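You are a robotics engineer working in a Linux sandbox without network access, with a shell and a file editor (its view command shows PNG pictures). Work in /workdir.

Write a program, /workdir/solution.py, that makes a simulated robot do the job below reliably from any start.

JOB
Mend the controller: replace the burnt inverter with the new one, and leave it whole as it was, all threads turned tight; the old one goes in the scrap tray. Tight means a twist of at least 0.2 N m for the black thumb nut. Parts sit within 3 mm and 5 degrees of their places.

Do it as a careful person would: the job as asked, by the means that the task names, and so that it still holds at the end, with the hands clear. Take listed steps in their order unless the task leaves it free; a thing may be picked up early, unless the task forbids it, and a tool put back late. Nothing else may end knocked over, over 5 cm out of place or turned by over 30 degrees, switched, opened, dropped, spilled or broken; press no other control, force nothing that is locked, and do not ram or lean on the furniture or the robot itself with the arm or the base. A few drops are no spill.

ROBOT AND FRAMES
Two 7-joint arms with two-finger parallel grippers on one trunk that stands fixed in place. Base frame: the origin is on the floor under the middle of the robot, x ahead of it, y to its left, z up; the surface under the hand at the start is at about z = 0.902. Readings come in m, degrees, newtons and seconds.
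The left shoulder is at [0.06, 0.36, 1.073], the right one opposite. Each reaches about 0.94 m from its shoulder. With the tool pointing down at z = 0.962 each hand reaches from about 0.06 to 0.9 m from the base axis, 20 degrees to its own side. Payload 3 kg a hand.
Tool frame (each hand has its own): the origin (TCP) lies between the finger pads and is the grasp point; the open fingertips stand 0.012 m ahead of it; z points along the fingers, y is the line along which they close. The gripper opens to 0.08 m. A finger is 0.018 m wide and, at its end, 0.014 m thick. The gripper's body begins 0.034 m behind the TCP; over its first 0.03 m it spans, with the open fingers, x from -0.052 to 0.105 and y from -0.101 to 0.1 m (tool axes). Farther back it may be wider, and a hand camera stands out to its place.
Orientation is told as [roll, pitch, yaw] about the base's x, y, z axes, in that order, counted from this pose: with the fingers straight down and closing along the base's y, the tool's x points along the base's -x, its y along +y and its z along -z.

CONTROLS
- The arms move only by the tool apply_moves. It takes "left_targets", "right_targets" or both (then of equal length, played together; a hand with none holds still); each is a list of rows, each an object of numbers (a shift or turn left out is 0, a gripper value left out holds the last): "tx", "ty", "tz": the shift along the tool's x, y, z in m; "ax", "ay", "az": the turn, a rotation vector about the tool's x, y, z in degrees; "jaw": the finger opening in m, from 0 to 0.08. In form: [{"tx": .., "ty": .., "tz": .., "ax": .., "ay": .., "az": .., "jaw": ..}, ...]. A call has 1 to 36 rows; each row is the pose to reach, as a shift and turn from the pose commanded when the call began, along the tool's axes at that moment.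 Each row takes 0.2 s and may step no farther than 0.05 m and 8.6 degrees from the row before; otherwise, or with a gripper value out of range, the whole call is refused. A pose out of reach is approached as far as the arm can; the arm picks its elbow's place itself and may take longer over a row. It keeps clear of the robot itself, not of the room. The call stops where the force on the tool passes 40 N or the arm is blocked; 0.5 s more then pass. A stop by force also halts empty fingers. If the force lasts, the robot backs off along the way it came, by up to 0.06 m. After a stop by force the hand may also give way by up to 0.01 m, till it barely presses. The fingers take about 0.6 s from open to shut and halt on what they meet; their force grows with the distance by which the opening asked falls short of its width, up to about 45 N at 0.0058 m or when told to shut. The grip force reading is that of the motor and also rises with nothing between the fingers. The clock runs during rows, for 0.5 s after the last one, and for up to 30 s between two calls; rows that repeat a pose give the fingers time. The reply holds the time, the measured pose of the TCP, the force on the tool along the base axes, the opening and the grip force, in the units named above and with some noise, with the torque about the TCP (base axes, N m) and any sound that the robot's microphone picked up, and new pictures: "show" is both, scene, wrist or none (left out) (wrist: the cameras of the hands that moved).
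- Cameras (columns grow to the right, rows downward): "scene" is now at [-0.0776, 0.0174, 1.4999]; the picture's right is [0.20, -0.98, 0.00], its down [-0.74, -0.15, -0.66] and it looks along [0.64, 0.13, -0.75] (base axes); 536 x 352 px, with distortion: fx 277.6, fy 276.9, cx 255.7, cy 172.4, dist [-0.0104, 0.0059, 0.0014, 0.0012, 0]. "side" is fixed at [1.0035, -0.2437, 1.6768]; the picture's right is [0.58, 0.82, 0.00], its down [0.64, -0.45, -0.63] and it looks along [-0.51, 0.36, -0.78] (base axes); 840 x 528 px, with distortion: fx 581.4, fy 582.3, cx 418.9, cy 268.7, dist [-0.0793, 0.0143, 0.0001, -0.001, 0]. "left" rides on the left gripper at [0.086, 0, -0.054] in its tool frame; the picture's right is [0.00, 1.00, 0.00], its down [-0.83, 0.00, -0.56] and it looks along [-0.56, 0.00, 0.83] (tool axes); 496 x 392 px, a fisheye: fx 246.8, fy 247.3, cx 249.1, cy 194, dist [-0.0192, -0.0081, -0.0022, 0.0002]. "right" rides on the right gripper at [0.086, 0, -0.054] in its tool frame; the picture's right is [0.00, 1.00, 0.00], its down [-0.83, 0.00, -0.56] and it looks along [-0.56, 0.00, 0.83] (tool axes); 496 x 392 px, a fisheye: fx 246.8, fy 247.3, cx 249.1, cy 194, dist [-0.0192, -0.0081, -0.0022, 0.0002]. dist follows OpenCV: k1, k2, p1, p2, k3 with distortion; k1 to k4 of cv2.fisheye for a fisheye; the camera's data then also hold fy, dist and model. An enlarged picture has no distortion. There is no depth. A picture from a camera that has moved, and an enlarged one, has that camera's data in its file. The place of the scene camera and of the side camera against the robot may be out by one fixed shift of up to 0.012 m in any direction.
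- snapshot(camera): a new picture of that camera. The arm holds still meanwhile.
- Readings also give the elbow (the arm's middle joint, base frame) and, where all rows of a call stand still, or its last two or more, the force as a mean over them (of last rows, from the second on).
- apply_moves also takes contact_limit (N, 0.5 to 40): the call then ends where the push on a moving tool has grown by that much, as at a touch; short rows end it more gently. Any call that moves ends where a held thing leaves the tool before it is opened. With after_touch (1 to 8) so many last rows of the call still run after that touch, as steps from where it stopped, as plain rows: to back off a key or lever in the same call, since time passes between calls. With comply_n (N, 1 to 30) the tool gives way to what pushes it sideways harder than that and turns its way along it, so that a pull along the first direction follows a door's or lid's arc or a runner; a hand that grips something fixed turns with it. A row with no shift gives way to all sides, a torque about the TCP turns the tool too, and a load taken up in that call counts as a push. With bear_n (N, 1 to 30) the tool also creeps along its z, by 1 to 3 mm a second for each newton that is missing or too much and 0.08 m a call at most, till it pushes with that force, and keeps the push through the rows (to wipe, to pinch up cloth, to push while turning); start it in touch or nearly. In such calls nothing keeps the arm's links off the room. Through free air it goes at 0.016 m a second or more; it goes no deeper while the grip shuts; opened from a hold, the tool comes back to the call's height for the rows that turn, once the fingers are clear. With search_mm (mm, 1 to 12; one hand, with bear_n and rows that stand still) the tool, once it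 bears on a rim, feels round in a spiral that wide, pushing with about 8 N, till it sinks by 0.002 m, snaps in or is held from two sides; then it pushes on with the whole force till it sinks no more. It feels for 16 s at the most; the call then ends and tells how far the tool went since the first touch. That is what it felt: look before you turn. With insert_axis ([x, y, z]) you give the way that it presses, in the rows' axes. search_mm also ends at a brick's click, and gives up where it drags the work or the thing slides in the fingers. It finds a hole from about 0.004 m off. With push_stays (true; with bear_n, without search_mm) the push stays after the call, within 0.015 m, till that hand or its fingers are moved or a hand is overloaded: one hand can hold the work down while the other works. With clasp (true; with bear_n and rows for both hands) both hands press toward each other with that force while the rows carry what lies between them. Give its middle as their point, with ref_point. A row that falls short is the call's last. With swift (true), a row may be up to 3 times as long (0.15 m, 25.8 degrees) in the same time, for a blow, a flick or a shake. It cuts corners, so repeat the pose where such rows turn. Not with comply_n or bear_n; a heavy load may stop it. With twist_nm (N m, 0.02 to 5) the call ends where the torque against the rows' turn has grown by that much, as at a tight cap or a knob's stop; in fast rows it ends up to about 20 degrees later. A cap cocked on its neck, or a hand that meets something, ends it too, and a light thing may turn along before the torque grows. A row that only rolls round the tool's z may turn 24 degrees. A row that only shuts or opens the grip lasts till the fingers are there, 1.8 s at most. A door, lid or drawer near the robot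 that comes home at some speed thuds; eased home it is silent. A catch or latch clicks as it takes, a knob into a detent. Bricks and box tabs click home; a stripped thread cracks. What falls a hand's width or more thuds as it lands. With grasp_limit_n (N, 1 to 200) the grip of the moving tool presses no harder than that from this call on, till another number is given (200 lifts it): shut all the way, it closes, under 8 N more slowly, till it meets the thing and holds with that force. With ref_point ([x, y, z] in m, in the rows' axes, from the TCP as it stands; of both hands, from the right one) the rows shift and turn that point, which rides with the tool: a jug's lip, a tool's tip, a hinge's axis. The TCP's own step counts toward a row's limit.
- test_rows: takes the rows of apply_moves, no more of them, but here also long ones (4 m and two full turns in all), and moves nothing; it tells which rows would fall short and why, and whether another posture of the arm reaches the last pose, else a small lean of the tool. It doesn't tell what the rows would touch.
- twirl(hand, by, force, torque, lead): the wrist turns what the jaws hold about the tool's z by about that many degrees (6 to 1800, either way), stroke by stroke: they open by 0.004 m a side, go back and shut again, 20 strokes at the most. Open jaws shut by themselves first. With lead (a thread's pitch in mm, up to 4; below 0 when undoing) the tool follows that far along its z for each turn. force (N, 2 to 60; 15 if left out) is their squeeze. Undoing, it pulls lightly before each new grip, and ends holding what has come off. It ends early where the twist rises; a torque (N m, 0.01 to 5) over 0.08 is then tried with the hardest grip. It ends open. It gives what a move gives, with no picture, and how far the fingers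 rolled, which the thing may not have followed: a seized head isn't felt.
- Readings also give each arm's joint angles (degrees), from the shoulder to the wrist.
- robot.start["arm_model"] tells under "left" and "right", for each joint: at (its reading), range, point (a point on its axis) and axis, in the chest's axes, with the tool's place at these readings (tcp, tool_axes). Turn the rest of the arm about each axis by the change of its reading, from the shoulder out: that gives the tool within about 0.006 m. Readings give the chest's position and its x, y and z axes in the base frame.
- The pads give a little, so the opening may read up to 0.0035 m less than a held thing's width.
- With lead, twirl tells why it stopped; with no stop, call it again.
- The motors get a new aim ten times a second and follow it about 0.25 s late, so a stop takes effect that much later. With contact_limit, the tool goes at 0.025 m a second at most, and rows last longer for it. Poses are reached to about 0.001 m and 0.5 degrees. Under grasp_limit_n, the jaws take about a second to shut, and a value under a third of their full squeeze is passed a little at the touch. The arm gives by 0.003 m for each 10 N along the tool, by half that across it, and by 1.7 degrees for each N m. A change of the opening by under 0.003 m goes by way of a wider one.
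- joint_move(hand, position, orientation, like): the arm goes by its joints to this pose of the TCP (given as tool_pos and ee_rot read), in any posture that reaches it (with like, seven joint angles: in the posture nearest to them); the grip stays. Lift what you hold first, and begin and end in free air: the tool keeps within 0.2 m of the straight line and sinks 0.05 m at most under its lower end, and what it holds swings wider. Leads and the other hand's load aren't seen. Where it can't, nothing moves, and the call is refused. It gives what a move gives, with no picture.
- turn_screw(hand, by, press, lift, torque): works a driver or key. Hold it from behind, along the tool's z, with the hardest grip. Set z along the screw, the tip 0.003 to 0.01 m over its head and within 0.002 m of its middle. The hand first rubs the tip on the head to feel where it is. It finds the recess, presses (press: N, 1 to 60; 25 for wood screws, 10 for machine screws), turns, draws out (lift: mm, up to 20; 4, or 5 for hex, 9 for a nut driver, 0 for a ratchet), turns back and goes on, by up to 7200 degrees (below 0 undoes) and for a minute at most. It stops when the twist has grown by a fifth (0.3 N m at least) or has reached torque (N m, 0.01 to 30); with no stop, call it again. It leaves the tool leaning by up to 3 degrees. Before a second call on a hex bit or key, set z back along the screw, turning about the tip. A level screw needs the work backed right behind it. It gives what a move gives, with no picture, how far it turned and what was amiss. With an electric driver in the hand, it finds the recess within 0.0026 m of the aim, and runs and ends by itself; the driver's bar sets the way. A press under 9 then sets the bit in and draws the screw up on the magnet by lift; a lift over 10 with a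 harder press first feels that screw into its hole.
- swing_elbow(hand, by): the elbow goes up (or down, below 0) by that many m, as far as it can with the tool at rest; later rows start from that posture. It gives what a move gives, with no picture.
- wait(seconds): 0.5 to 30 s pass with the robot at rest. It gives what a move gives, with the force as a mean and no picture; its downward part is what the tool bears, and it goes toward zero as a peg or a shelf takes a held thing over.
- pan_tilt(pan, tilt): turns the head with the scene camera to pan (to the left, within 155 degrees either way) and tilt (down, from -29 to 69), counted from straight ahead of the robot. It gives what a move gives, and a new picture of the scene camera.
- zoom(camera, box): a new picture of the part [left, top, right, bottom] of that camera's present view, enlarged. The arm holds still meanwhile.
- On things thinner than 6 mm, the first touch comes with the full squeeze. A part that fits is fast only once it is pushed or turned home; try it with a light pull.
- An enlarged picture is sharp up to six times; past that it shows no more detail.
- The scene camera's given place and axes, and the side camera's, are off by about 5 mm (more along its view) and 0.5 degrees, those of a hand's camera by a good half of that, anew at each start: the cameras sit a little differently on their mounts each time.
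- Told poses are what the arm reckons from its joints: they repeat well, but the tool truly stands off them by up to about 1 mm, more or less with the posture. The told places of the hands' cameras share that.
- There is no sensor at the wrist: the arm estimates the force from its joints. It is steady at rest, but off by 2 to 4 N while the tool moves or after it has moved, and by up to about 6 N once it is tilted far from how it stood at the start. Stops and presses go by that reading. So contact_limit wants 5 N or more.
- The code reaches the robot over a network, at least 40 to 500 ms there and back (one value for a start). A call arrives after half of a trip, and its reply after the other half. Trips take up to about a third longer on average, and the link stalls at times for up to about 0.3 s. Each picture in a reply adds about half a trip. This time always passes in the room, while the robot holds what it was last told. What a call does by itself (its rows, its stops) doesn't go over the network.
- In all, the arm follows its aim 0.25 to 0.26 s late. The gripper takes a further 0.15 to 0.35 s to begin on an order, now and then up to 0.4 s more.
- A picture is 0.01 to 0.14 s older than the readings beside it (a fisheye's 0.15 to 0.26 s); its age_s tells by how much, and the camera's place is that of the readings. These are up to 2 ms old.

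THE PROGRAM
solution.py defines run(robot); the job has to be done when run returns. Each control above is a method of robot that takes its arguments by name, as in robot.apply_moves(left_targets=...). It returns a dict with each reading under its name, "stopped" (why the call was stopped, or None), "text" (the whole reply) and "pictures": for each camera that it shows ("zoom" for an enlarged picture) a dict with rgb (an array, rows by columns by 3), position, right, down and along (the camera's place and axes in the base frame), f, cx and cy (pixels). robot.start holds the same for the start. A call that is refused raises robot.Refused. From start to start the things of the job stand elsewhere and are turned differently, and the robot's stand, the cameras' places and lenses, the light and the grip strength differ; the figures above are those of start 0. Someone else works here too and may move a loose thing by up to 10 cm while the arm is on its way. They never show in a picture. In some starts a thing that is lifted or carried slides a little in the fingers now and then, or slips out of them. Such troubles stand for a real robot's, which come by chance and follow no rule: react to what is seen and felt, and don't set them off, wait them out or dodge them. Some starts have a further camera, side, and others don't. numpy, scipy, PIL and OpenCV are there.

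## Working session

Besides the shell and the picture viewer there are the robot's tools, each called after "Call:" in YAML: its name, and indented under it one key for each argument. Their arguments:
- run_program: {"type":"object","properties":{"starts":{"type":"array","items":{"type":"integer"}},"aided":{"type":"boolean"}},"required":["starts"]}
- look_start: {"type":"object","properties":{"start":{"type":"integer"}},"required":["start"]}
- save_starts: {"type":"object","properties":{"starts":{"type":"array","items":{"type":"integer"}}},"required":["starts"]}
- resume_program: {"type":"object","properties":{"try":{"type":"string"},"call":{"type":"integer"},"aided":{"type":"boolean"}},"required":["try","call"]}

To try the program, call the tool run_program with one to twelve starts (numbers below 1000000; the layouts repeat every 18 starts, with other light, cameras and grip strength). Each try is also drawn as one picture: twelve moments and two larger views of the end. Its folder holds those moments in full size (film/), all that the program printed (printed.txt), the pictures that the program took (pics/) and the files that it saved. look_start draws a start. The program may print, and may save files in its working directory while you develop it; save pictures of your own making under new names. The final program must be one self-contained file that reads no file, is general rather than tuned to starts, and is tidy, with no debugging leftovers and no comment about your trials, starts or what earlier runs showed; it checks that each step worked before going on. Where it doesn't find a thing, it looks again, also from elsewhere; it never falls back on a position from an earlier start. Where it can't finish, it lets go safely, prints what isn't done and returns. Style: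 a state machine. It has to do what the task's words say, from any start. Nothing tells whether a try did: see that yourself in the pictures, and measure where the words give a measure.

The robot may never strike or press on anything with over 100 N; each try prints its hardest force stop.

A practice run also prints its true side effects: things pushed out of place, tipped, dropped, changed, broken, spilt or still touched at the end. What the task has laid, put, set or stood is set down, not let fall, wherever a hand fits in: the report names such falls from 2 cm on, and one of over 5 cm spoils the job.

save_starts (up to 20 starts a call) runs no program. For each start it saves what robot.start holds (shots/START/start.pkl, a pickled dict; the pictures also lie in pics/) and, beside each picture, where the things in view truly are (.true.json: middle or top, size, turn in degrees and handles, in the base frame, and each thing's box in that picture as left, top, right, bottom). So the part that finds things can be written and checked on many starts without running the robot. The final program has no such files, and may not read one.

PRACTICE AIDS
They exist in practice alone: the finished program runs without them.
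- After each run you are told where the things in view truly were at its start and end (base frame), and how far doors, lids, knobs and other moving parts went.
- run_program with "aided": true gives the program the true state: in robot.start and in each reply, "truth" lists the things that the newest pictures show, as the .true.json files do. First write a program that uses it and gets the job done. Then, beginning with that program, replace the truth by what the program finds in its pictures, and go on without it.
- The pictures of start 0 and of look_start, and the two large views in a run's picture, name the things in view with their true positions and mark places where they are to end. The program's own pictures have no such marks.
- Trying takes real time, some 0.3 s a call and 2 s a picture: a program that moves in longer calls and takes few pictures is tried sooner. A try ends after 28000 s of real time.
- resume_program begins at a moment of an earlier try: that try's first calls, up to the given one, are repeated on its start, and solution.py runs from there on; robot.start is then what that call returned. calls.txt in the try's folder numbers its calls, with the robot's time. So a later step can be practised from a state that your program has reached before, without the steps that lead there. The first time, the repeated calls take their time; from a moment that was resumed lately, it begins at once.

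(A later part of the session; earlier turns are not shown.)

```bash
cd /workdir && cat src/a_geom.py src/b1_shape.py src/b2_parts.py
```

```text
"""Replaces the burnt inverter of the motor controller.

The job is a state machine (class Job). Things are found in the hand cameras' pictures by
fitting simple solid models; hand poses are chosen by reach and by clearance.
Lengths are in metres, angles in degrees, and poses are 4 x 4 matrices.
"""
import collections
import contextlib
import functools
import itertools

import cv2
import numpy as np
from scipy import ndimage
from scipy.spatial import distance
from scipy.spatial.transform import Rotation

MM = 0.001
UP = np.array([0.0, 0.0, 1.0])


class Trouble(Exception):
    """A step did not work; the state machine looks again and retries."""


# ---------------------------------------------------------------- geometry

def pose(at=(0, 0, 0), turn=(0, 0, 0)):
    """Pose from a position and a rotation vector."""
    result = np.eye(4)
    result[:3, :3] = cv2.Rodrigues(np.radians(np.asarray(turn, float)))[0]
    result[:3, 3] = at
    return result


def level(at, yaw):
    return pose(at, (0, 0, yaw))


def inverse(frame):
    result = np.eye(4)
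    result[:3, :3] = frame[:3, :3].T
    result[:3, 3] = -frame[:3, 3] @ frame[:3, :3]
    return result


def place(frame, points):
    return np.asarray(points, float) @ frame[:3, :3].T + frame[:3, 3]


def shifted(frame, by):
    result = frame.copy()
    result[:3, 3] += by
    return result


def turn_of(frame):
    return Rotation.from_matrix(frame[:3, :3]).as_rotvec(degrees=True)


def heading(vector):
    return np.degrees(np.arctan2(vector[1], vector[0]))


def wrap(angle, period=360):
    return (angle + period / 2) % period - period / 2


def length(vector):
    return np.linalg.norm(vector, axis=-1)


def unit(vector):
    return vector / max(length(vector), 1e-9)


def apart(one, other):
    """Level distance between two poses."""
    return length(one[:2, 3] - other[:2, 3])


def angle_between(one, other):
    return np.degrees(np.arccos(np.clip((np.sum(one[:3, :3] * other[:3, :3]) - 1) / 2, -1, 1)))


HALF_TURN = pose(turn=(0, 0, 180))
FINGERS_DOWN = pose(turn=(0, 180, 0))


def tool_pose(at, yaw, lean=0):
    """Fingers down, camera looking toward yaw; a positive lean raises the camera's side."""
    return level(at, yaw) @ pose(turn=(0, lean, 0)) @ FINGERS_DOWN


def tilt_and_yaw(frame):
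    """Splits a turn into a yaw followed by a tilt about a level axis."""
    axis = np.cross(UP, frame[:3, 2])
    tilt = unit(axis) * np.degrees(np.arctan2(length(axis), frame[2, 2]))
    return tilt, heading((pose(turn=-tilt) @ frame)[:3, 0])


# ---------------------------------------------------------------- solid models

class Prism:
    """A convex upright prism, given in millimetres."""

    def __init__(self, outline, low, high, colour=None, edges=True, smooth=False):
        outline, low, high = np.array(outline) * MM, low * MM, high * MM
        self.colour = colour
        rings = [np.column_stack([outline, np.full(len(outline), z)]) for z in (low, high)]
        self.corners = np.vstack(rings)
        sides = np.cross(np.roll(rings[0], -1, axis=0) - rings[0], UP)
        self.normals = np.vstack([sides / length(sides)[:, None], UP, -UP])
        self.offsets = (self.corners @ self.normals.T).max(axis=0)
        self.lines = loop(rings[0]) + loop(rings[1]) + ([] if smooth else list(zip(*rings))) if edges else []
        ends = zip(self.corners.min(axis=0), self.corners.max(axis=0))
        grid = np.array(list(itertools.product(
            *(np.linspace(a, b, int((b - a) / (5 * MM)) + 3) for a, b in ends))))
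        depth = self.distance(grid)
        self.skin = np.vstack([self.corners, grid[(depth < 1e-6) & (depth > -2 * MM)]])

    def distance(self, points):
        return (points @ self.normals.T - self.offsets).max(axis=-1)

    def hides(self, eye, points, grown):
        room = self.offsets + grown - self.normals @ eye
        rate = (points - eye) @ self.normals.T + 1e-12
        enter = np.where(rate < 0, room / rate, 0).max(axis=-1)
        leave = np.where(rate > 0, room / rate, np.inf).min(axis=-1)
        return (0 < enter) & (enter < np.minimum(leave, 1))


def loop(points):
    return list(zip(points, np.roll(points, -1, axis=0)))


def oblong(size_x, size_y, x=0, y=0):
    return np.array([(1, 1), (-1, 1), (-1, -1), (1, -1)]) * (size_x / 2, size_y / 2) + (x, y)


def disc(diameter, x=0, sides=16):
    angles = 2 * np.pi * np.arange(sides) / sides
    return diameter / 2 * np.column_stack([np.cos(angles), np.sin(angles)]) + (x, 0)


def drawn(outline, z):
    """The lines of an outline that is painted on, or cut into, a level face."""
    return loop(np.column_stack([outline, np.full(len(outline), z)]) * MM)


class Shape:
    """Prisms, and points spread along their edges and along further lines."""

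    def __init__(self, prisms, lines=(), spacing=2):
        self.prisms = prisms
        self.corners = np.vstack([prism.corners for prism in prisms])
        self.skin = np.vstack([prism.skin for prism in prisms])
        points, tangents = [], []
        for start, end in itertools.chain(lines, *(prism.lines for prism in prisms)):
            count = max(1, round(length(end - start) / (spacing * MM)))
            points += [start + (end - start) * (step + 0.5) / count for step in range(count)]
            tangents += [(end - start) / length(end - start)] * count
        self.points, self.tangents = np.array(points), np.array(tangents)

    def distance(self, frame, points):
        points = place(inverse(frame), points)
        return np.min([prism.distance(points) for prism in self.prisms], axis=0)

    def hides(self, frame, eye, points, grown):
        eye, points = place(inverse(frame), eye), place(inverse(frame), points)
        return np.any([prism.hides(eye, points, grown) for prism in self.prisms], axis=0)


# ---------------------------------------------------------------- the parts and the hand

Grip = collections.namedtuple("Grip", "frame width cost")
UPRIGHT, UPSIDE_DOWN = [(0, 0, 0)], [(180, 0, 0)]
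ON_X_FACE, ON_Y_FACE = [(0, 90, 0), (0, -90, 0)], [(90, 0, 0), (-90, 0, 0)]


def grips(width, height, backs, leans, yaws=(0, 180), cost=0.0):
    """Tool poses on a part that aim at a point of its axis from some way back (mm)."""
    return [Grip(tool_pose(UP * height * MM, yaw, lean) @ pose(-UP * back * MM), width * MM,
                 cost + abs(lean) / 60 + abs(back - backs[0]) / 5)
            for back, lean, yaw in itertools.product(backs, leans, yaws)]


class Kind(Shape):
    """A kind of thing: its shape, its telling colour, the ways it can lie and be gripped."""

    def __init__(self, colour, prisms, lines=(), spacing=2, rests=UPRIGHT, holds=(), likeness=0.25):
        super().__init__(prisms, lines, spacing)
        self.colour, self.grips, self.likeness = colour, holds, likeness
        self.rests = [pose(turn=turn) for turn in rests]
        self.radius = length(self.corners).max()

    def hang(self, frame):
        """How far the lowest corner lies under the origin."""
        return -(self.corners @ frame[2, :3]).min()

    def resting(self, rest, on, yaw):
        return level(on + UP * self.hang(rest), yaw) @ rest


def module_kind(body, top):
    faces = [5.16 * fin + face for fin in np.arange(-2.5, 3) for face in (-0.77, 0.77)] + [-17.45, 17.45]
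    lines = [np.array([(x, y, 3), (x, y, 18)]) * MM for x in (-8, 8) for y in faces]
    lines += [np.array([(x, -17, 19.3), (x, 17, 19.3)]) * MM for x in (-8, 8)] + drawn(oblong(13, 34), 21)
    return Kind(body, [Prism(oblong(6.3, 28.1), -19.9, -12.2, "brown"),
                       Prism(oblong(4, 26), -21, -19.9, edges=False),
                       Prism(oblong(15.8, 37.5), -12.2, 1.5, body),
                       Prism(oblong(16, 37.6), 1.5, 20.9, top)], lines,
                rests=UPRIGHT + ON_X_FACE + ON_Y_FACE + UPSIDE_DOWN,
                holds=grips(38, 11, (8, 12), range(-130, 131, 10))
                + grips(38, -5, (8,), (135, 180, -135), cost=1)
                + grips(16, 6, (14, 18), range(-135, 136, 15), yaws=(90, -90), cost=3))


STUD_X, STUD_TOP, SOCKET_X = 60, 96, 20
SOCKETS = [pose(np.array([end * SOCKET_X, 0, 47]) * MM) for end in (1, -1)]
MODULE, BURNT = module_kind("green", None), module_kind("brown", "brown")
NUT = Kind("black", [Prism(disc(26, sides=12), -7, 7, "black", smooth=True)],
           drawn(disc(8.7), 7) + drawn(disc(8.7), -7), spacing=1.2, rests=UPRIGHT + ON_X_FACE[:1],
           holds=grips(25, 0, (8, 12), (0, 15, -15, 30, -30, 45, -45, 60, -60), yaws=range(0, 360, 30)))
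COVER = Kind("blue", [Prism(oblong(154, 58), -27, 27, "blue")],
             [line for x in range(-28, 29, 7) for line in drawn(oblong(2.4, 36, x), 27.2)]
             + drawn(disc(11, STUD_X), 27) + drawn(disc(11, -STUD_X), 27), spacing=4,
             holds=grips(58, 21, (0,), (0, 7, -7, 14, -14)))
STUD = Kind("black", [Prism(disc(6), -2, 0, edges=False)], drawn(disc(6, sides=32), 0))
BASE = Kind("green", [Prism(oblong(170, 84), 0, 24, edges=False), Prism(oblong(100, 48), 24, 25.6, "green")]
            + [prism for end in (1, -1) for prism in (
                Prism(oblong(16, 40, end * SOCKET_X), 25.6, 35),
                Prism(disc(10, end * 41), 25.6, 41, edges=False),
                Prism(disc(8, end * STUD_X), 24, STUD_TOP, edges=False))],
            drawn(oblong(170, 84), 24)
            + [line for end in (1, -1) for line in drawn(disc(6, end * STUD_X), STUD_TOP)
               + drawn(oblong(8.6, 30.6, end * SOCKET_X), 35)], spacing=3)
TRAY = Kind("red", [Prism(oblong(120, 100), -17, -13, "red", edges=False)]
            + [Prism(wall, -13, 18, "red", edges=False) for end in (1, -1)
               for wall in (oblong(5, 110, x=end * 62.5), oblong(130, 5, y=end * 52.5))],
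            drawn(oblong(130, 110), 18), spacing=4, likeness=0.15)
HOLDER = Kind("black", [Prism(oblong(60, 70), -7, 7, "black")], spacing=3)


@functools.lru_cache(maxsize=None)
def hand_shape(opening):
    """The gripper with its camera, in tool axes, for an opening in whole millimetres."""
    blocks = [(oblong(38, 204), -50, -34), (oblong(56, 210), -108, -50), (oblong(28, 36, -41), -84, -46),
              (oblong(44, 44, 96), -90, -46), (oblong(70, 30, 60), -105, -75),
              (disc(92), -260, -108), (oblong(50, 56, 0, 68), -150, -108)]
    for side in (1, -1):
        blocks += [(oblong(20, thick, 0, side * (opening / 2 + out)), low, high)
                   for thick, out, low, high in ((13, 6.5, -7, 11), (13, 13, -15, -7), (18, 20, -34, -15))]
    return Shape([Prism(*block, edges=False) for block in blocks])


def finger_shape(opening):
    """The edges of both fingertips that face the hand's camera."""
    lines = np.array([[(10.5, 8.1, -6.2), (10.4, 8.1, 7.0)], [(10.6, 12.8, -6.0), (10.6, 12.7, 7.2)],
                      [(9.8, 1.0, 9.0), (9.8, 12.5, 9.0)], [(9.9, 6.7, -6.7), (-7.2, 6.6, -6.8)],
                      [(-6.3, 1.0, -6.4), (-6.3, 6.0, -6.5)]]) * MM + (0, opening / 2, 0)
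    return Shape(hand_shape(0).prisms[:1], [*lines, *lines * (1, -1, 1)], spacing=1)
```

```bash
cd /workdir && cat src/c1_see.py src/c2_bench.py
```

```text
# ---------------------------------------------------------------- pictures

def camera_frame(picture):
    frame = np.eye(4)
    frame[:3] = np.column_stack([picture[key] for key in ("right", "down", "along", "position")])
    return frame


class View:
    """A picture, its camera, the mat's colour in it, and the (shape, pose) pairs in the way."""

    def __init__(self, picture, frame, blockers=(), mat=None):
        self.frame, self.eye, self.blockers, self.mat = frame, frame[:3, 3], blockers, mat
        self.rgb = np.float32(picture["rgb"])
        self.size = np.array(self.rgb.shape[1::-1])
        self.focal = np.array([picture["f"], picture.get("fy", picture["f"])])
        self.centre = np.array([picture["cx"], picture["cy"]])
        self.fisheye = picture["dist"] if picture.get("model") == "fisheye" else None
        smooth = cv2.GaussianBlur(np.sqrt(self.rgb + 4), (0, 0), 1.4 if self.fisheye is None else 0.7)
        self.slopes = [cv2.Sobel(smooth, cv2.CV_32F, *order) for order in ((1, 0), (0, 1))]

    def colours(self):
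        """A mask for each colour. Colours are judged against the mat's, which takes out the cast."""
        smooth = cv2.GaussianBlur(self.rgb, (0, 0), 2 if self.fisheye is None else 0.8)
        red, green, blue = np.log((smooth + 4) / (self.mat + 4)).transpose(2, 0, 1)
        red, blue = red - green, blue - green
        masks = {"mat": (np.hypot(red, blue) < 0.16) & (red - blue < 0.12) & (abs(green + 0.2) < 0.65),
                 "black": (np.hypot(red - 0.15, blue + 0.08) < 0.14) & (red - blue > 0.1) & (green < 0.1),
                 "blue": (blue > 0.16) & (red < 0.1),
                 "red": (red > 0.55) & (blue > -0.35),
                 "green": (red < -0.15) & (blue < -0.2),
                 "brown": (red > 0.28) & (blue < -0.35 * red)}
        return {name: np.float32(mask) for name, mask in masks.items()}

    def coloured(self, colour, points):
        return sample(self.colours[colour], self.project(points))

    def project(self, points):
        """Pixels of points; those outside the lens' field land far off the picture."""
        local = place(inverse(self.frame), points)
        aside = length(local[..., :2]) + 1e-12
        angle = np.arctan2(aside, local[..., 2])
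        if self.fisheye is None:
            radius = np.tan(angle)
        else:
            radius = angle * np.polyval([*self.fisheye[::-1], 1], angle ** 2)
        radius = np.where(angle < 1.05, radius, 10)
        return local[..., :2] * (radius / aside)[..., None] * self.focal + self.centre

    def shows(self, points, margin=-0.3 * MM):
        pixels = self.project(points)
        shown = ((pixels > 2) & (pixels < self.size - 3)).all(axis=-1)
        for shape, frame in self.blockers:
            shown[shown] = ~shape.hides(frame, self.eye, points[shown], margin)
        return shown

    def edges(self, shape, frame):
        """The shape's edge points in sight, but for those on grazed faces, and the edges' normals."""
        points = place(frame, shape.points)
        keep = self.shows(points)
        across = np.linalg.svd([frame[:3, 3] - self.eye])[2][1:] * 0.16 * length(frame[:3, 3] - self.eye)
        for aside in (*across, *-across):
            keep[keep] = ~shape.hides(frame, self.eye + aside, points[keep], -0.15 * MM)
        along = self.project(place(frame, shape.points + MM * shape.tangents)) - self.project(points)
        normals = along[:, ::-1] * (1, -1) / (length(along)[:, None] + 1e-9)
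        return shape.points[keep], normals[keep]

    def edge_profiles(self, pixels, normals, reach):
        """Strength (0 to 1) of the edges that cross each normal, pixel by pixel."""
        spots = pixels[:, None] + np.arange(-reach, reach + 1)[:, None] * normals[:, None]
        slope_x, slope_y = (sample(slope, spots) for slope in self.slopes)
        x, y = normals.T[:, :, None, None]
        across, along = length(slope_x * x + slope_y * y), length(slope_x * y - slope_y * x)
        peak = across >= ndimage.maximum_filter1d(across, 3, axis=1)
        strength = np.maximum(across - 1.5 * along - 0.15, 0) * peak
        return strength / (strength + 0.6)


def sample(image, pixels):
    if pixels.ndim == 2:
        return sample(image, pixels[None])[0]
    return cv2.remap(image, np.float32(pixels), None, cv2.INTER_LINEAR)


def nudged(frame, change):
    """Shifts and turns a pose about its own origin, along the base's axes."""
    result = pose(turn=change[3:]) @ frame
    result[:3, 3] = frame[:3, 3] + change[:3]
    return result


class EdgeProbe:
    """A shape's edge points in one view, and how well the picture supports them when offset."""

    def __init__(self, shape, frame, view, spread):
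        points, self.normals = view.edges(shape, frame)
        self.view, self.pixels, self.count = view, view.project(place(frame, points)), len(points)
        moved = [view.project(place(nudged(frame, change), points)) for change in np.diag(spread) / 100]
        self.rates = 100 * ((moved - self.pixels) * self.normals).sum(axis=-1)
        self.table = None

    def tabulate(self, basis):
        sway = np.minimum(length((basis @ self.rates).T), 80)
        width = max(1.0, np.median(sway) / 6)
        peaks = self.view.edge_profiles(self.pixels, self.normals, int(2.5 * sway.max() + 3 * width))
        bell = -0.5 * (np.arange(-int(3 * width), int(3 * width) + 1) / width) ** 2
        self.table = np.exp(ndimage.grey_dilation(np.log(peaks + 1e-4), structure=bell[None]))

    def support(self, changes):
        span = self.table.shape[1]
        spot = np.clip(np.float32(changes @ self.rates) + span // 2, 0, span - 1.01)
        index, part = spot.astype(int) + np.arange(self.count) * span, spot % 1
        return (self.table.take(index) * (1 - part) + self.table.take(index + 1) * part).sum(axis=-1)


def fit_edges(shape, guess, views, spread, stages=(1, 0.25, 0.08, 0.025)):
    """The pose near a guess where the shape's edges match the pictures, and the share that do.

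    The spread tells how far off the guess may be: three shifts in mm, three turns in degrees.
    Each stage is a random search, narrower than the last in what the pictures can tell apart.
    """
    spread = np.multiply(spread, [MM, MM, MM, 1, 1, 1])
    dice = np.random.default_rng(0)
    found, match = np.zeros(6), 0.0
    for stage in stages:
        probes = [EdgeProbe(shape, nudged(guess, found * spread), view, spread) for view in views]
        probes = [probe for probe in probes if probe.count > 15]
        if not probes:
            return guess, 0.0
        count = sum(probe.count for probe in probes)
        rates = np.hstack([probe.rates / np.mean(length(probe.rates.T)) for probe in probes])
        effects, ways = np.linalg.eigh(rates @ rates.T / count)
        basis = (ways * stage / np.sqrt(np.maximum(effects, stage ** 2))).T * (spread > 0)
        for probe in probes:
            probe.tabulate(basis)
        best = np.zeros((1, 6))
        for scatter in (1, 0.5, 0.3, 0.15, 0.08):
            parents = best[dice.integers(len(best), size=500)]
            tries = np.vstack([best, parents + scatter * dice.normal(size=parents.shape) @ basis])
            shares = sum(probe.support(tries) for probe in probes) / count
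            order = np.argsort(0.004 * length(found + tries) ** 2 - shares)
            best, match = tries[order[:25]], shares[order[0]]
        found = found + best[0]
    return nudged(guess, found * spread), match


def likeness(kind, frame, match, views):
    """The share of matching edges, less if the faces lack their colours."""
    shares = [0.5]
    for view, prism in itertools.product(views, kind.prisms):
        points = place(frame, prism.skin)
        points = points[view.shows(points) & ~kind.hides(frame, view.eye, points, -0.15 * MM)]
        if prism.colour and len(points):
            inward = 0.15 * (place(frame, prism.corners.mean(axis=0)) - points)
            shares.extend(view.coloured(prism.colour, points + inward))
    return match * min(1.0, 0.2 + 1.6 * np.mean(shares))


def around(frame, radius):
    """A pose, and six more on a level ring round it."""
    return [frame] + [shifted(frame, (*offset, 0)) for offset in disc(2 * radius, sides=6)]


def best_fit(kind, guesses, views, spread):
    """The best pose that any of the guesses leads to, and its likeness."""
    def ranked(starts, **effort):
        fits = [fit_edges(kind, start, views, spread, **effort) for start in starts]
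        fits = [(frame, likeness(kind, frame, match, views)) for frame, match in fits]
        return sorted(fits, key=lambda fit: -fit[1])

    if len(guesses) > 4:
        guesses = [frame for frame, _ in ranked(guesses, stages=(1, 0.25))[:4]]
    return ranked(guesses)[0]


def label_patch(view, module):
    """The lettering on a module's top, seen square on."""
    x, y = np.mgrid[-5:5:51j, -16.5:16.5:166j]
    points = place(module, np.dstack([x, y, np.full_like(x, 21)]) * MM)
    return sample(view.rgb, view.project(points)).mean(axis=-1)


def reads_same_way(patch, other):
    same, opposite = (cv2.matchTemplate(patch, np.ascontiguousarray(turned[8:-8, 6:-6]), cv2.TM_CCOEFF_NORMED).max()
                      for turned in (other, other[::-1, ::-1]))
    return same >= opposite


# ---------------------------------------------------------------- the bench

class Thing:
    """A thing lies loose, sits in a seat of its carrier, or has no known pose."""

    def __init__(self, name, kind, carrier=None, seat=None):
        self.name, self.kind, self.carrier, self.seat = name, kind, carrier, seat
        self.seated, self.loose_pose = seat is not None, None

    @property
    def home(self):
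        return None if self.seat is None or self.carrier.pose is None else self.carrier.pose @ self.seat

    @property
    def pose(self):
        return self.home if self.seated else self.loose_pose

    @pose.setter
    def pose(self, frame):
        if self.seated:
            self.carrier.pose = None if frame is None else frame @ inverse(self.seat)
        else:
            self.loose_pose = frame

    @property
    def at(self):
        return self.pose[:3, 3]

    def resting(self, rest, on, yaw):
        return level(on, yaw) @ self.seat if self.seated else self.kind.resting(rest, on, yaw)

    def unseat(self):
        self.loose_pose, self.seated = self.pose, False


class Bench:
    """What is known of the bench: where the things are, where it is bare, and other clutter."""

    HEIGHT = 0.902
    CELL = 5 * MM

    def __init__(self, things):
        self.things = things
        x, y = np.mgrid[0.35:1.1:self.CELL, -0.6:0.6:self.CELL]
        self.grid = np.dstack([x, y, np.full_like(x, self.HEIGHT)])
        self.bare = self.top = np.zeros(x.shape, bool)
        self.clutter = np.zeros((0, 3))

    def solids(self, but=()):
        return [(thing.kind, thing.pose) for thing in self.things
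                if thing.pose is not None and thing not in but]

    def look_up(self, layer, points):
        cells = np.rint((points - self.grid[0, 0])[..., :2] / self.CELL).astype(int)
        return layer[tuple(np.moveaxis(np.clip(cells, 0, np.subtract(layer.shape, 1)), -1, 0))]

    def mat_colour(self, view):
        """The commonest colour of the surface under a camera."""
        under = self.grid[length((self.grid - view.eye - view.frame[:3, 2] * 0.4)[..., :2]) < 0.2]
        colours = sample(view.rgb, view.project(under[view.shows(under, 5 * MM)]))
        tint = np.log(colours[:, 2] + 4) - np.log(colours[:, 0] + 4)
        low, high = np.percentile(tint, (45, 75))
        return np.median(colours[(tint >= low) & (tint <= high)], axis=0)

    def chart(self, views):
        """Maps the bare mat. Clutter is what stands before no mat and is no known thing."""
        shown = [view.shows(self.grid, 4 * MM) for view in views]
        mats = [seen & (sample(cv2.erode(view.colours["mat"], np.ones((3, 3))), view.project(self.grid)) > 0.5)
                for view, seen in zip(views, shown)]
        patches, _ = ndimage.label(ndimage.binary_opening(np.any(mats, axis=0), iterations=2))
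        top = np.zeros(patches.shape, np.uint8)
        if patches.any():
            largest = np.argwhere(patches == np.bincount(patches[patches > 0]).argmax())
            cv2.fillConvexPoly(top, cv2.convexHull(np.int32(largest[:, ::-1])), 1)
        self.top = top > 0
        self.bare = self.top & (ndimage.uniform_filter(np.float32(np.any(mats, axis=0)), 3) > 0.7)
        odd = []
        for view, seen, mat in zip(views, shown, mats):
            cells = seen & ~mat & ndimage.binary_erosion(self.top, iterations=3)
            for kind, frame in self.solids():
                cells[cells] = ~kind.hides(frame, view.eye, self.grid[cells], 10 * MM)
            odd.append(ndimage.binary_opening(cells, np.ones((2, 2))))
        clutter = []
        for rise in np.arange(5, 90, 10) * MM:
            points = self.grid[self.top] + UP * rise
            behind = [view.eye + (points - view.eye) / (1 - rise / (view.eye[2] - self.HEIGHT)) for view in views]
            empty = np.any([self.look_up(*pair) for pair in zip(mats, behind)], axis=0)
            votes, sights = (np.sum([self.look_up(*pair) for pair in zip(layers, behind)], axis=0)
                             for layers in (odd, shown))
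            clutter.append(points[~empty & (votes > np.maximum(sights / 2, 1))])
        self.clutter = np.vstack(clutter)

    def relief(self, but=()):
        """The grid's points, raised onto the known things."""
        points = self.grid.copy()
        for kind, frame in self.solids(but):
            skin = place(frame, kind.skin)
            cells = self.look_up(np.arange(self.top.size).reshape(self.top.shape), skin)
            np.maximum.at(points.reshape(-1, 3)[:, 2], cells, skin[:, 2])
        return points

    def sightings(self, thing, views, count):
        """The likeliest points for a thing to lie on, judged by patches of its colour and size."""
        ground = self.relief(but=[thing])
        points = ground + thing.resting(np.eye(4), 0 * UP, 0)[:3, 3] * 0.7
        size = 0.45 * thing.kind.radius / self.CELL
        votes, sights = 0, 0
        for view in views:
            seen = view.shows(points, 4 * MM) & self.top
            for kind, frame in self.solids(but=[thing]):
                seen[seen] = ~kind.hides(frame, view.eye, points[seen], 0)
            votes, sights = votes + seen * view.coloured(thing.kind.colour, points), sights + seen
        share = votes / np.maximum(sights, 2)
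        merit = ndimage.gaussian_filter(share, size) - ndimage.gaussian_filter(share, 2.5 * size)
        peaks = (merit == ndimage.maximum_filter(merit, int(2 * size) + 3)) & (merit > 0.03) & self.top
        return ground[peaks][np.argsort(-merit[peaks])[:count]]

    def leaves_room(self, tool, opening, but=(), beside=()):
        """Whether a hand at this pose clears the bench, what is on it, and further solids."""
        hand = hand_shape(round(opening / MM))
        lowest = place(tool, hand.corners)[:, 2].min()
        if lowest < self.HEIGHT + 2 * MM:
            return False
        clouds = [(place(frame, shape.skin), 3 * MM) for shape, frame in self.solids(but)]
        clouds += [(place(frame, shape.skin), 12 * MM) for shape, frame in beside] + [(self.clutter, 3 * MM)]
        for points, gap in clouds:
            points = points[(points[:, 2] > lowest - gap) & (length(points - tool[:3, 3]) < 0.28)]
            if len(points) and hand.distance(tool, points).min() < gap:
                return False
        return True

    def free_places(self, thing, rests, arms, near, shun=()):
        """Yields, spot by spot and the best first, the poses in which a thing could be set down."""
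        free = self.bare & (self.relief(but=[thing])[..., 2] <= self.HEIGHT)
        room, inland = (ndimage.distance_transform_edt(np.pad(layer, 1))[1:-1, 1:-1] * self.CELL
                        for layer in (free, self.top))
        cost = (length((self.grid - near)[..., :2]) + 8 * np.maximum(0, 0.055 - room)
                + 4 * np.maximum(0, 0.09 - inland))
        for point in shun:
            cost += 5 * np.maximum(0, 0.09 + thing.kind.radius - length((self.grid - point)[..., :2]))
        handy = np.any([length((self.grid - arm.shoulder)[..., :2]) < 0.8 for arm in arms], axis=0)
        usable = (handy & (room > 15 * MM + abs(thing.kind.corners).max(axis=0).min()))[::2, ::2]
        turns = [thing.kind.resting(rest, 0 * UP, yaw) for rest in rests for yaw in range(0, 360, 30)]
        outlines = np.array([place(turn, thing.kind.skin[::3]) for turn in turns])
        for margin in (22 * MM, 12 * MM):
            for spot in self.grid[::2, ::2][usable][np.argsort(cost[::2, ::2][usable])]:
                gaps = self.look_up(room, outlines + spot).min(axis=1)
                if gaps.max() >= margin:
                    yield [shifted(turn, spot) for turn, gap in zip(turns, gaps) if gap >= margin]
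```

```bash
cd /workdir && cat devtail.py build.sh lg.sh ed.py mock.py t5.py summ.py; ls runs | tail -30
```

```text
# ======== dev only
import builtins, pickle, time, traceback
_f = open('log.txt', 'w'); _J = {}; _FITS = []
np.set_printoptions(precision=2, suppress=True, linewidth=200)
def log(*a): builtins.print('%6.1f' % _J['link'].readings['time_s'] if 'link' in _J else '', *a, file=_f, flush=True)
def print(*a): log('##', *a); builtins.print(*a)
def _ps(F):
    if F is None: return 'None'
    t, y = tilt_and_yaw(F); return '(%.1f %.1f %.1f y%.1f t%.1f)' % (*F[:3, 3] * 1000, y, length(t))
def _ts(F): return _ps(F @ FINGERS_DOWN)
_KN = {id(v): k for k, v in list(globals().items()) if isinstance(v, Kind)}
_TN = dict(NUT='black thumb nut', COVER='blue controller cover', MODULE='inverter', BURNT='burnt inverter', TRAY='scrap tray', HOLDER='spares holder', BASE='motor controller base')
def _truth(kind, F):
    ts = [t for t in _J['link'].readings.get('truth') or [] if t['name'] == _TN.get(_KN[id(kind)])]
    if not ts or F is None: return ''
    c = F[:3, 3] + (UP * .048 if kind is BASE else 0); t = min(ts, key=lambda t: length(c - t['centre']))
    return 'err %s yaw %s tilt %s' % ((c - t['centre']) * 1000, t['yaw'], t['tilt'])
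def _wrap(cls, name, after):
    f = getattr(cls, name) if cls else globals()[name]
    def g(*a, **k):
        r = f(*a, **k); after(r, *a, **k); return r
    if cls: setattr(cls, name, g)
    else: globals()[name] = g
_wrap(Link, '__init__', lambda r, s, robot: _J.update(link=s))
def _call(r, s, c, **k):
    for l in r['text'].splitlines():
        if l.startswith('heard') or 'short' in l: log('   >>', l[:160])
    if c == 'swing_elbow': log('  elbow', k['hand'], r[k['hand'] + '_elbow'], r[k['hand'] + '_joint angles'])
    if r.get('stopped'): log('   stop:', r['stopped'][:90])
_wrap(Link, 'call', _call)
def _vi(r, s, picture, *a, **k): s.pic = {k: v for k, v in picture.items() if k != 'rgb'}
_wrap(View, '__init__', _vi)
def _bf(r, kind, guesses, views, spread):
    vs = []
    for v in views:
        if not hasattr(v, 'jpg'): v.jpg = cv2.imencode('.jpg', np.uint8(v.rgb), [cv2.IMWRITE_JPEG_QUALITY, 97, cv2.IMWRITE_JPEG_SAMPLING_FACTOR, cv2.IMWRITE_JPEG_SAMPLING_FACTOR_444])[1]
        vs.append((v.pic, v.jpg, v.frame, [(_KN.get(id(s)) or round(2 * abs(s.prisms[7].corners[:, 1]).min() * 1000), f) for s, f in v.blockers], v.mat))
    log('   fit#%d' % len(_FITS), _KN[id(kind)], 'n%d v%d' % (len(guesses), len(views)), _ps(r[0]), 'like %.2f' % r[1], _truth(kind, r[0]) if r[0][2, 3] > .5 else '')
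    _FITS.append(dict(kind=_KN[id(kind)], guesses=guesses, views=vs, spread=spread, result=r, truth=_J['link'].readings.get('truth')))
_wrap(None, 'best_fit', _bf)
def _st(a): return '%s %s q%s w%.1f F%s' % (a.name[0], _ts(a.pose), a.read('joint angles').round().astype(int), a.width * 1000, a.read('wrist_force'))
for _n in ('travel', 'lower', 'seize', 'let_go', 'press'): _wrap(Arm, _n, lambda r, a, *x, _n=_n, **k: log(' ', _n, _st(a)))
_wrap(Arm, 'settle', lambda r, a, g, *x: log('  settle', (a.pose - g)[:3, 3] * 1000, '%.1f' % angle_between(a.pose, g)))
_wrap(Arm, 'move', lambda r, a, *g, **k: k.get('touch') and k['touch'] != 7 and log('  touch', r, _st(a), 'dz %.1f' % ((a.pose - g[-1])[2, 3] * 1000)))
_wrap(Arm, 'calibrate', lambda r, a: log('  calib', a.name, '%.2f' % a.mount_match, (a.mount - a.lens.frame)[:3, 3] * 1000))
_wrap(Arm, 'measure_load', lambda r, a: log('  load', a.load_pose[:3, 3] * 1000, _ps(a.pose @ a.load_pose), _truth(a.load.kind, a.pose @ a.load_pose)))
_wrap(Arm, 'twist', lambda r, a: _J.setdefault('T', []).append('T%.2f' % r))
_wrap(Job, 'comes_free', lambda r, j, a, *x: log('  free', r))
_wrap(Arm, 'lift_elbow', lambda r, a: a.link.readings['text'].startswith('x') and log(''))
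def _pl(r, a, rows, **k):
    if len(rows) == 1 and rows[0]['az'] > 1:
        ts = [t for t in a.link.readings.get('truth') or [] if t['name'] == 'black thumb nut']; b = [t['yaw'] for t in a.link.readings.get('truth') or [] if 'cover' in t['name']]
        _J.setdefault('T', []).append('%.1f/%d/%.2f/%s/%s' % (a.width * 1000, a.read('wrist_force')[2], a.read('moment')[2], ts and int(min(ts, key=lambda t: length(a.pose[:3, 3] - t['centre']))['yaw']), b and int(b[0])))
_wrap(Arm, 'play', _pl)
_wrap(Job, 'tighten', lambda r, j, a, *x: log('  tighten', r, len(_J['T']), _J['T'][0], *_J.pop('T')[-9 if r else -2:]))
_wrap(Job, 'stroke', lambda r, j, a, *x: log('  stroke', _st(a)))
_wrap(None, 'likeness', lambda r, k, f, m, v: m == 1 and log('  scorch %.2f' % r))
_wrap(None, 'reads_same_way', lambda r, *a: log('  label same', r))
def run(robot):
    t = time.process_time(); job = Job(robot)
    for k, f in list(job.states.items()):
        def g(k=k, f=f): pickle.dump((job.bench.bare, job.bench.top, job.bench.clutter, [(t.seated, t.loose_pose, t.seat) for t in job.bench.things]), open('bench%d.pkl' % list(job.states).index(k), 'ab')); log('STATE', k, 'cpu %.0f' % (time.process_time() - t)); f()
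        job.states[k] = g
    try:
        if 'prepare' in globals(): prepare(job)
        job.run()
    except Exception: print(traceback.format_exc()[-900:])
    log('END cpu %.0f' % (time.process_time() - t))
    pickle.dump(_FITS, open('fits.pkl', 'wb'))
#!/bin/bash
# build.sh [final] [extra files]
cd /workdir
if [ "$1" = final ]; then cat src/*.py > solution.py; else cat src/*.py devtail.py "$@" > solution.py; fi
python -c "import ast;ast.parse(open('solution.py').read())" && wc -l solution.py
#!/bin/bash
# lg.sh run t0 t1 [extra exclude regex]
awk -v a=$2 -v b=$3 '$1>=a && $1<=b' /workdir/runs/$1/log.txt | grep -v -E "travel|calib|settle|changed by as much${4:+|$4}" | sed -E -e 's/q\[[^]]*\]//' -e 's/ +/ /g' | cut -c1-140
def sub(f,a,b):
    f='/workdir/src/'+f if not f.startswith('/') and not f.startswith('dev') else f
    s=open(f).read(); assert s.count(a)==1,(f,s.count(a),a); open(f,'w').write(s.replace(a,b))

def between(f,a,b,new):
    f='/workdir/src/'+f; s=open(f).read(); i=s.index(a); j=s.index(b,i) if b else len(s); open(f,'w').write(s[:i]+new+s[j:])
from fv import *
import json
class R:
    def __init__(s,i): s.start=pickle.load(open(f'/workdir/shots/{i}/start.pkl','rb'))
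def truth(i):
    T={}
    for f in glob.glob(f'/workdir/shots/{i}/**/*.true.json',recursive=True):
        d=json.load(open(f)); d=d if isinstance(d,list) else d.get('things',d)
        for t in d: T[t['name']]=t
    return T
def restore(run,k):
    J=Job(R(int(run.split('start')[1])%18)); B=J.bench
    B.bare,B.top,B.clutter,ts=pickle.load(open(f'/workdir/runs/{run}/bench{k}.pkl','rb'))
    for t,s in zip(B.things,ts): t.seated,t.loose_pose,t.seat=s
    return J
def chartim(B):
    H=np.zeros(B.top.shape); np.maximum.at(H.ravel(),B.look_up(np.arange(H.size).reshape(H.shape),B.clutter),B.clutter[:,2]-.902)
    return cv2.resize(np.uint8(np.dstack([np.where(H>0,60+H*2200,0),B.bare*120,B.top*80+(B.relief()[...,2]-.902)*1700]))[::-1,::-1],None,fx=2,fy=2,interpolation=0)
from mock import *
import time
for s in (0,2,5,7,13,17):
    J=restore(f'020_start{s}',3); t=time.time(); p,d=J.plan_take(J.cover,J.arms,(),J.work_spots()); print(s,p.arm.name,ps(p.goal),d,'%.1f'%(time.time()-t),end=' | ')
    J=restore(f'020_start{s}',6); t=time.time(); p,d=J.plan_take(J.spare,J.arms,[J.spare.home],()); print(p and (p.arm.name,ps(p.goal),d,'%.1f'%p.cost),'%.1f'%(time.time()-t))
import pickle,json,glob,sys
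for s in range(18):
    d=pickle.load(open(f'shots/{s}/start.pkl','rb'))
    th={}
    for f in glob.glob(f'shots/{s}/pics/*.true.json'):
        for t in json.load(open(f))['things']:
            th[(t['name'],tuple(t.get('centre',t.get('top'))))]=t
    print('---',s,d['left_tool_pos'],d['right_tool_pos'],d['left_ee_rot'],d['right_ee_rot'],d['head pan, tilt'],d['chest position'],list(d['pictures']))
    for k,t in sorted(th.items()):
        print('   ',k,t.get('size'),t.get('yaw'),t.get('tilt'),t.get('foot_top_z'))
009_start0
010_start0
011_start0
012_start0
013_start0
014_start0
015_start0
016_start0
017_start1
017_start10
017_start11
017_start12
017_start2
017_start3
017_start4
017_start5
017_start6
017_start7
017_start8
017_start9
018_start3
019_start3
019_start5
019_start9
020_start0
020_start13
020_start17
020_start2
020_start5
020_start7
```

```bash
cd /workdir && ./build.sh
```

```text
1649 solution.py
```

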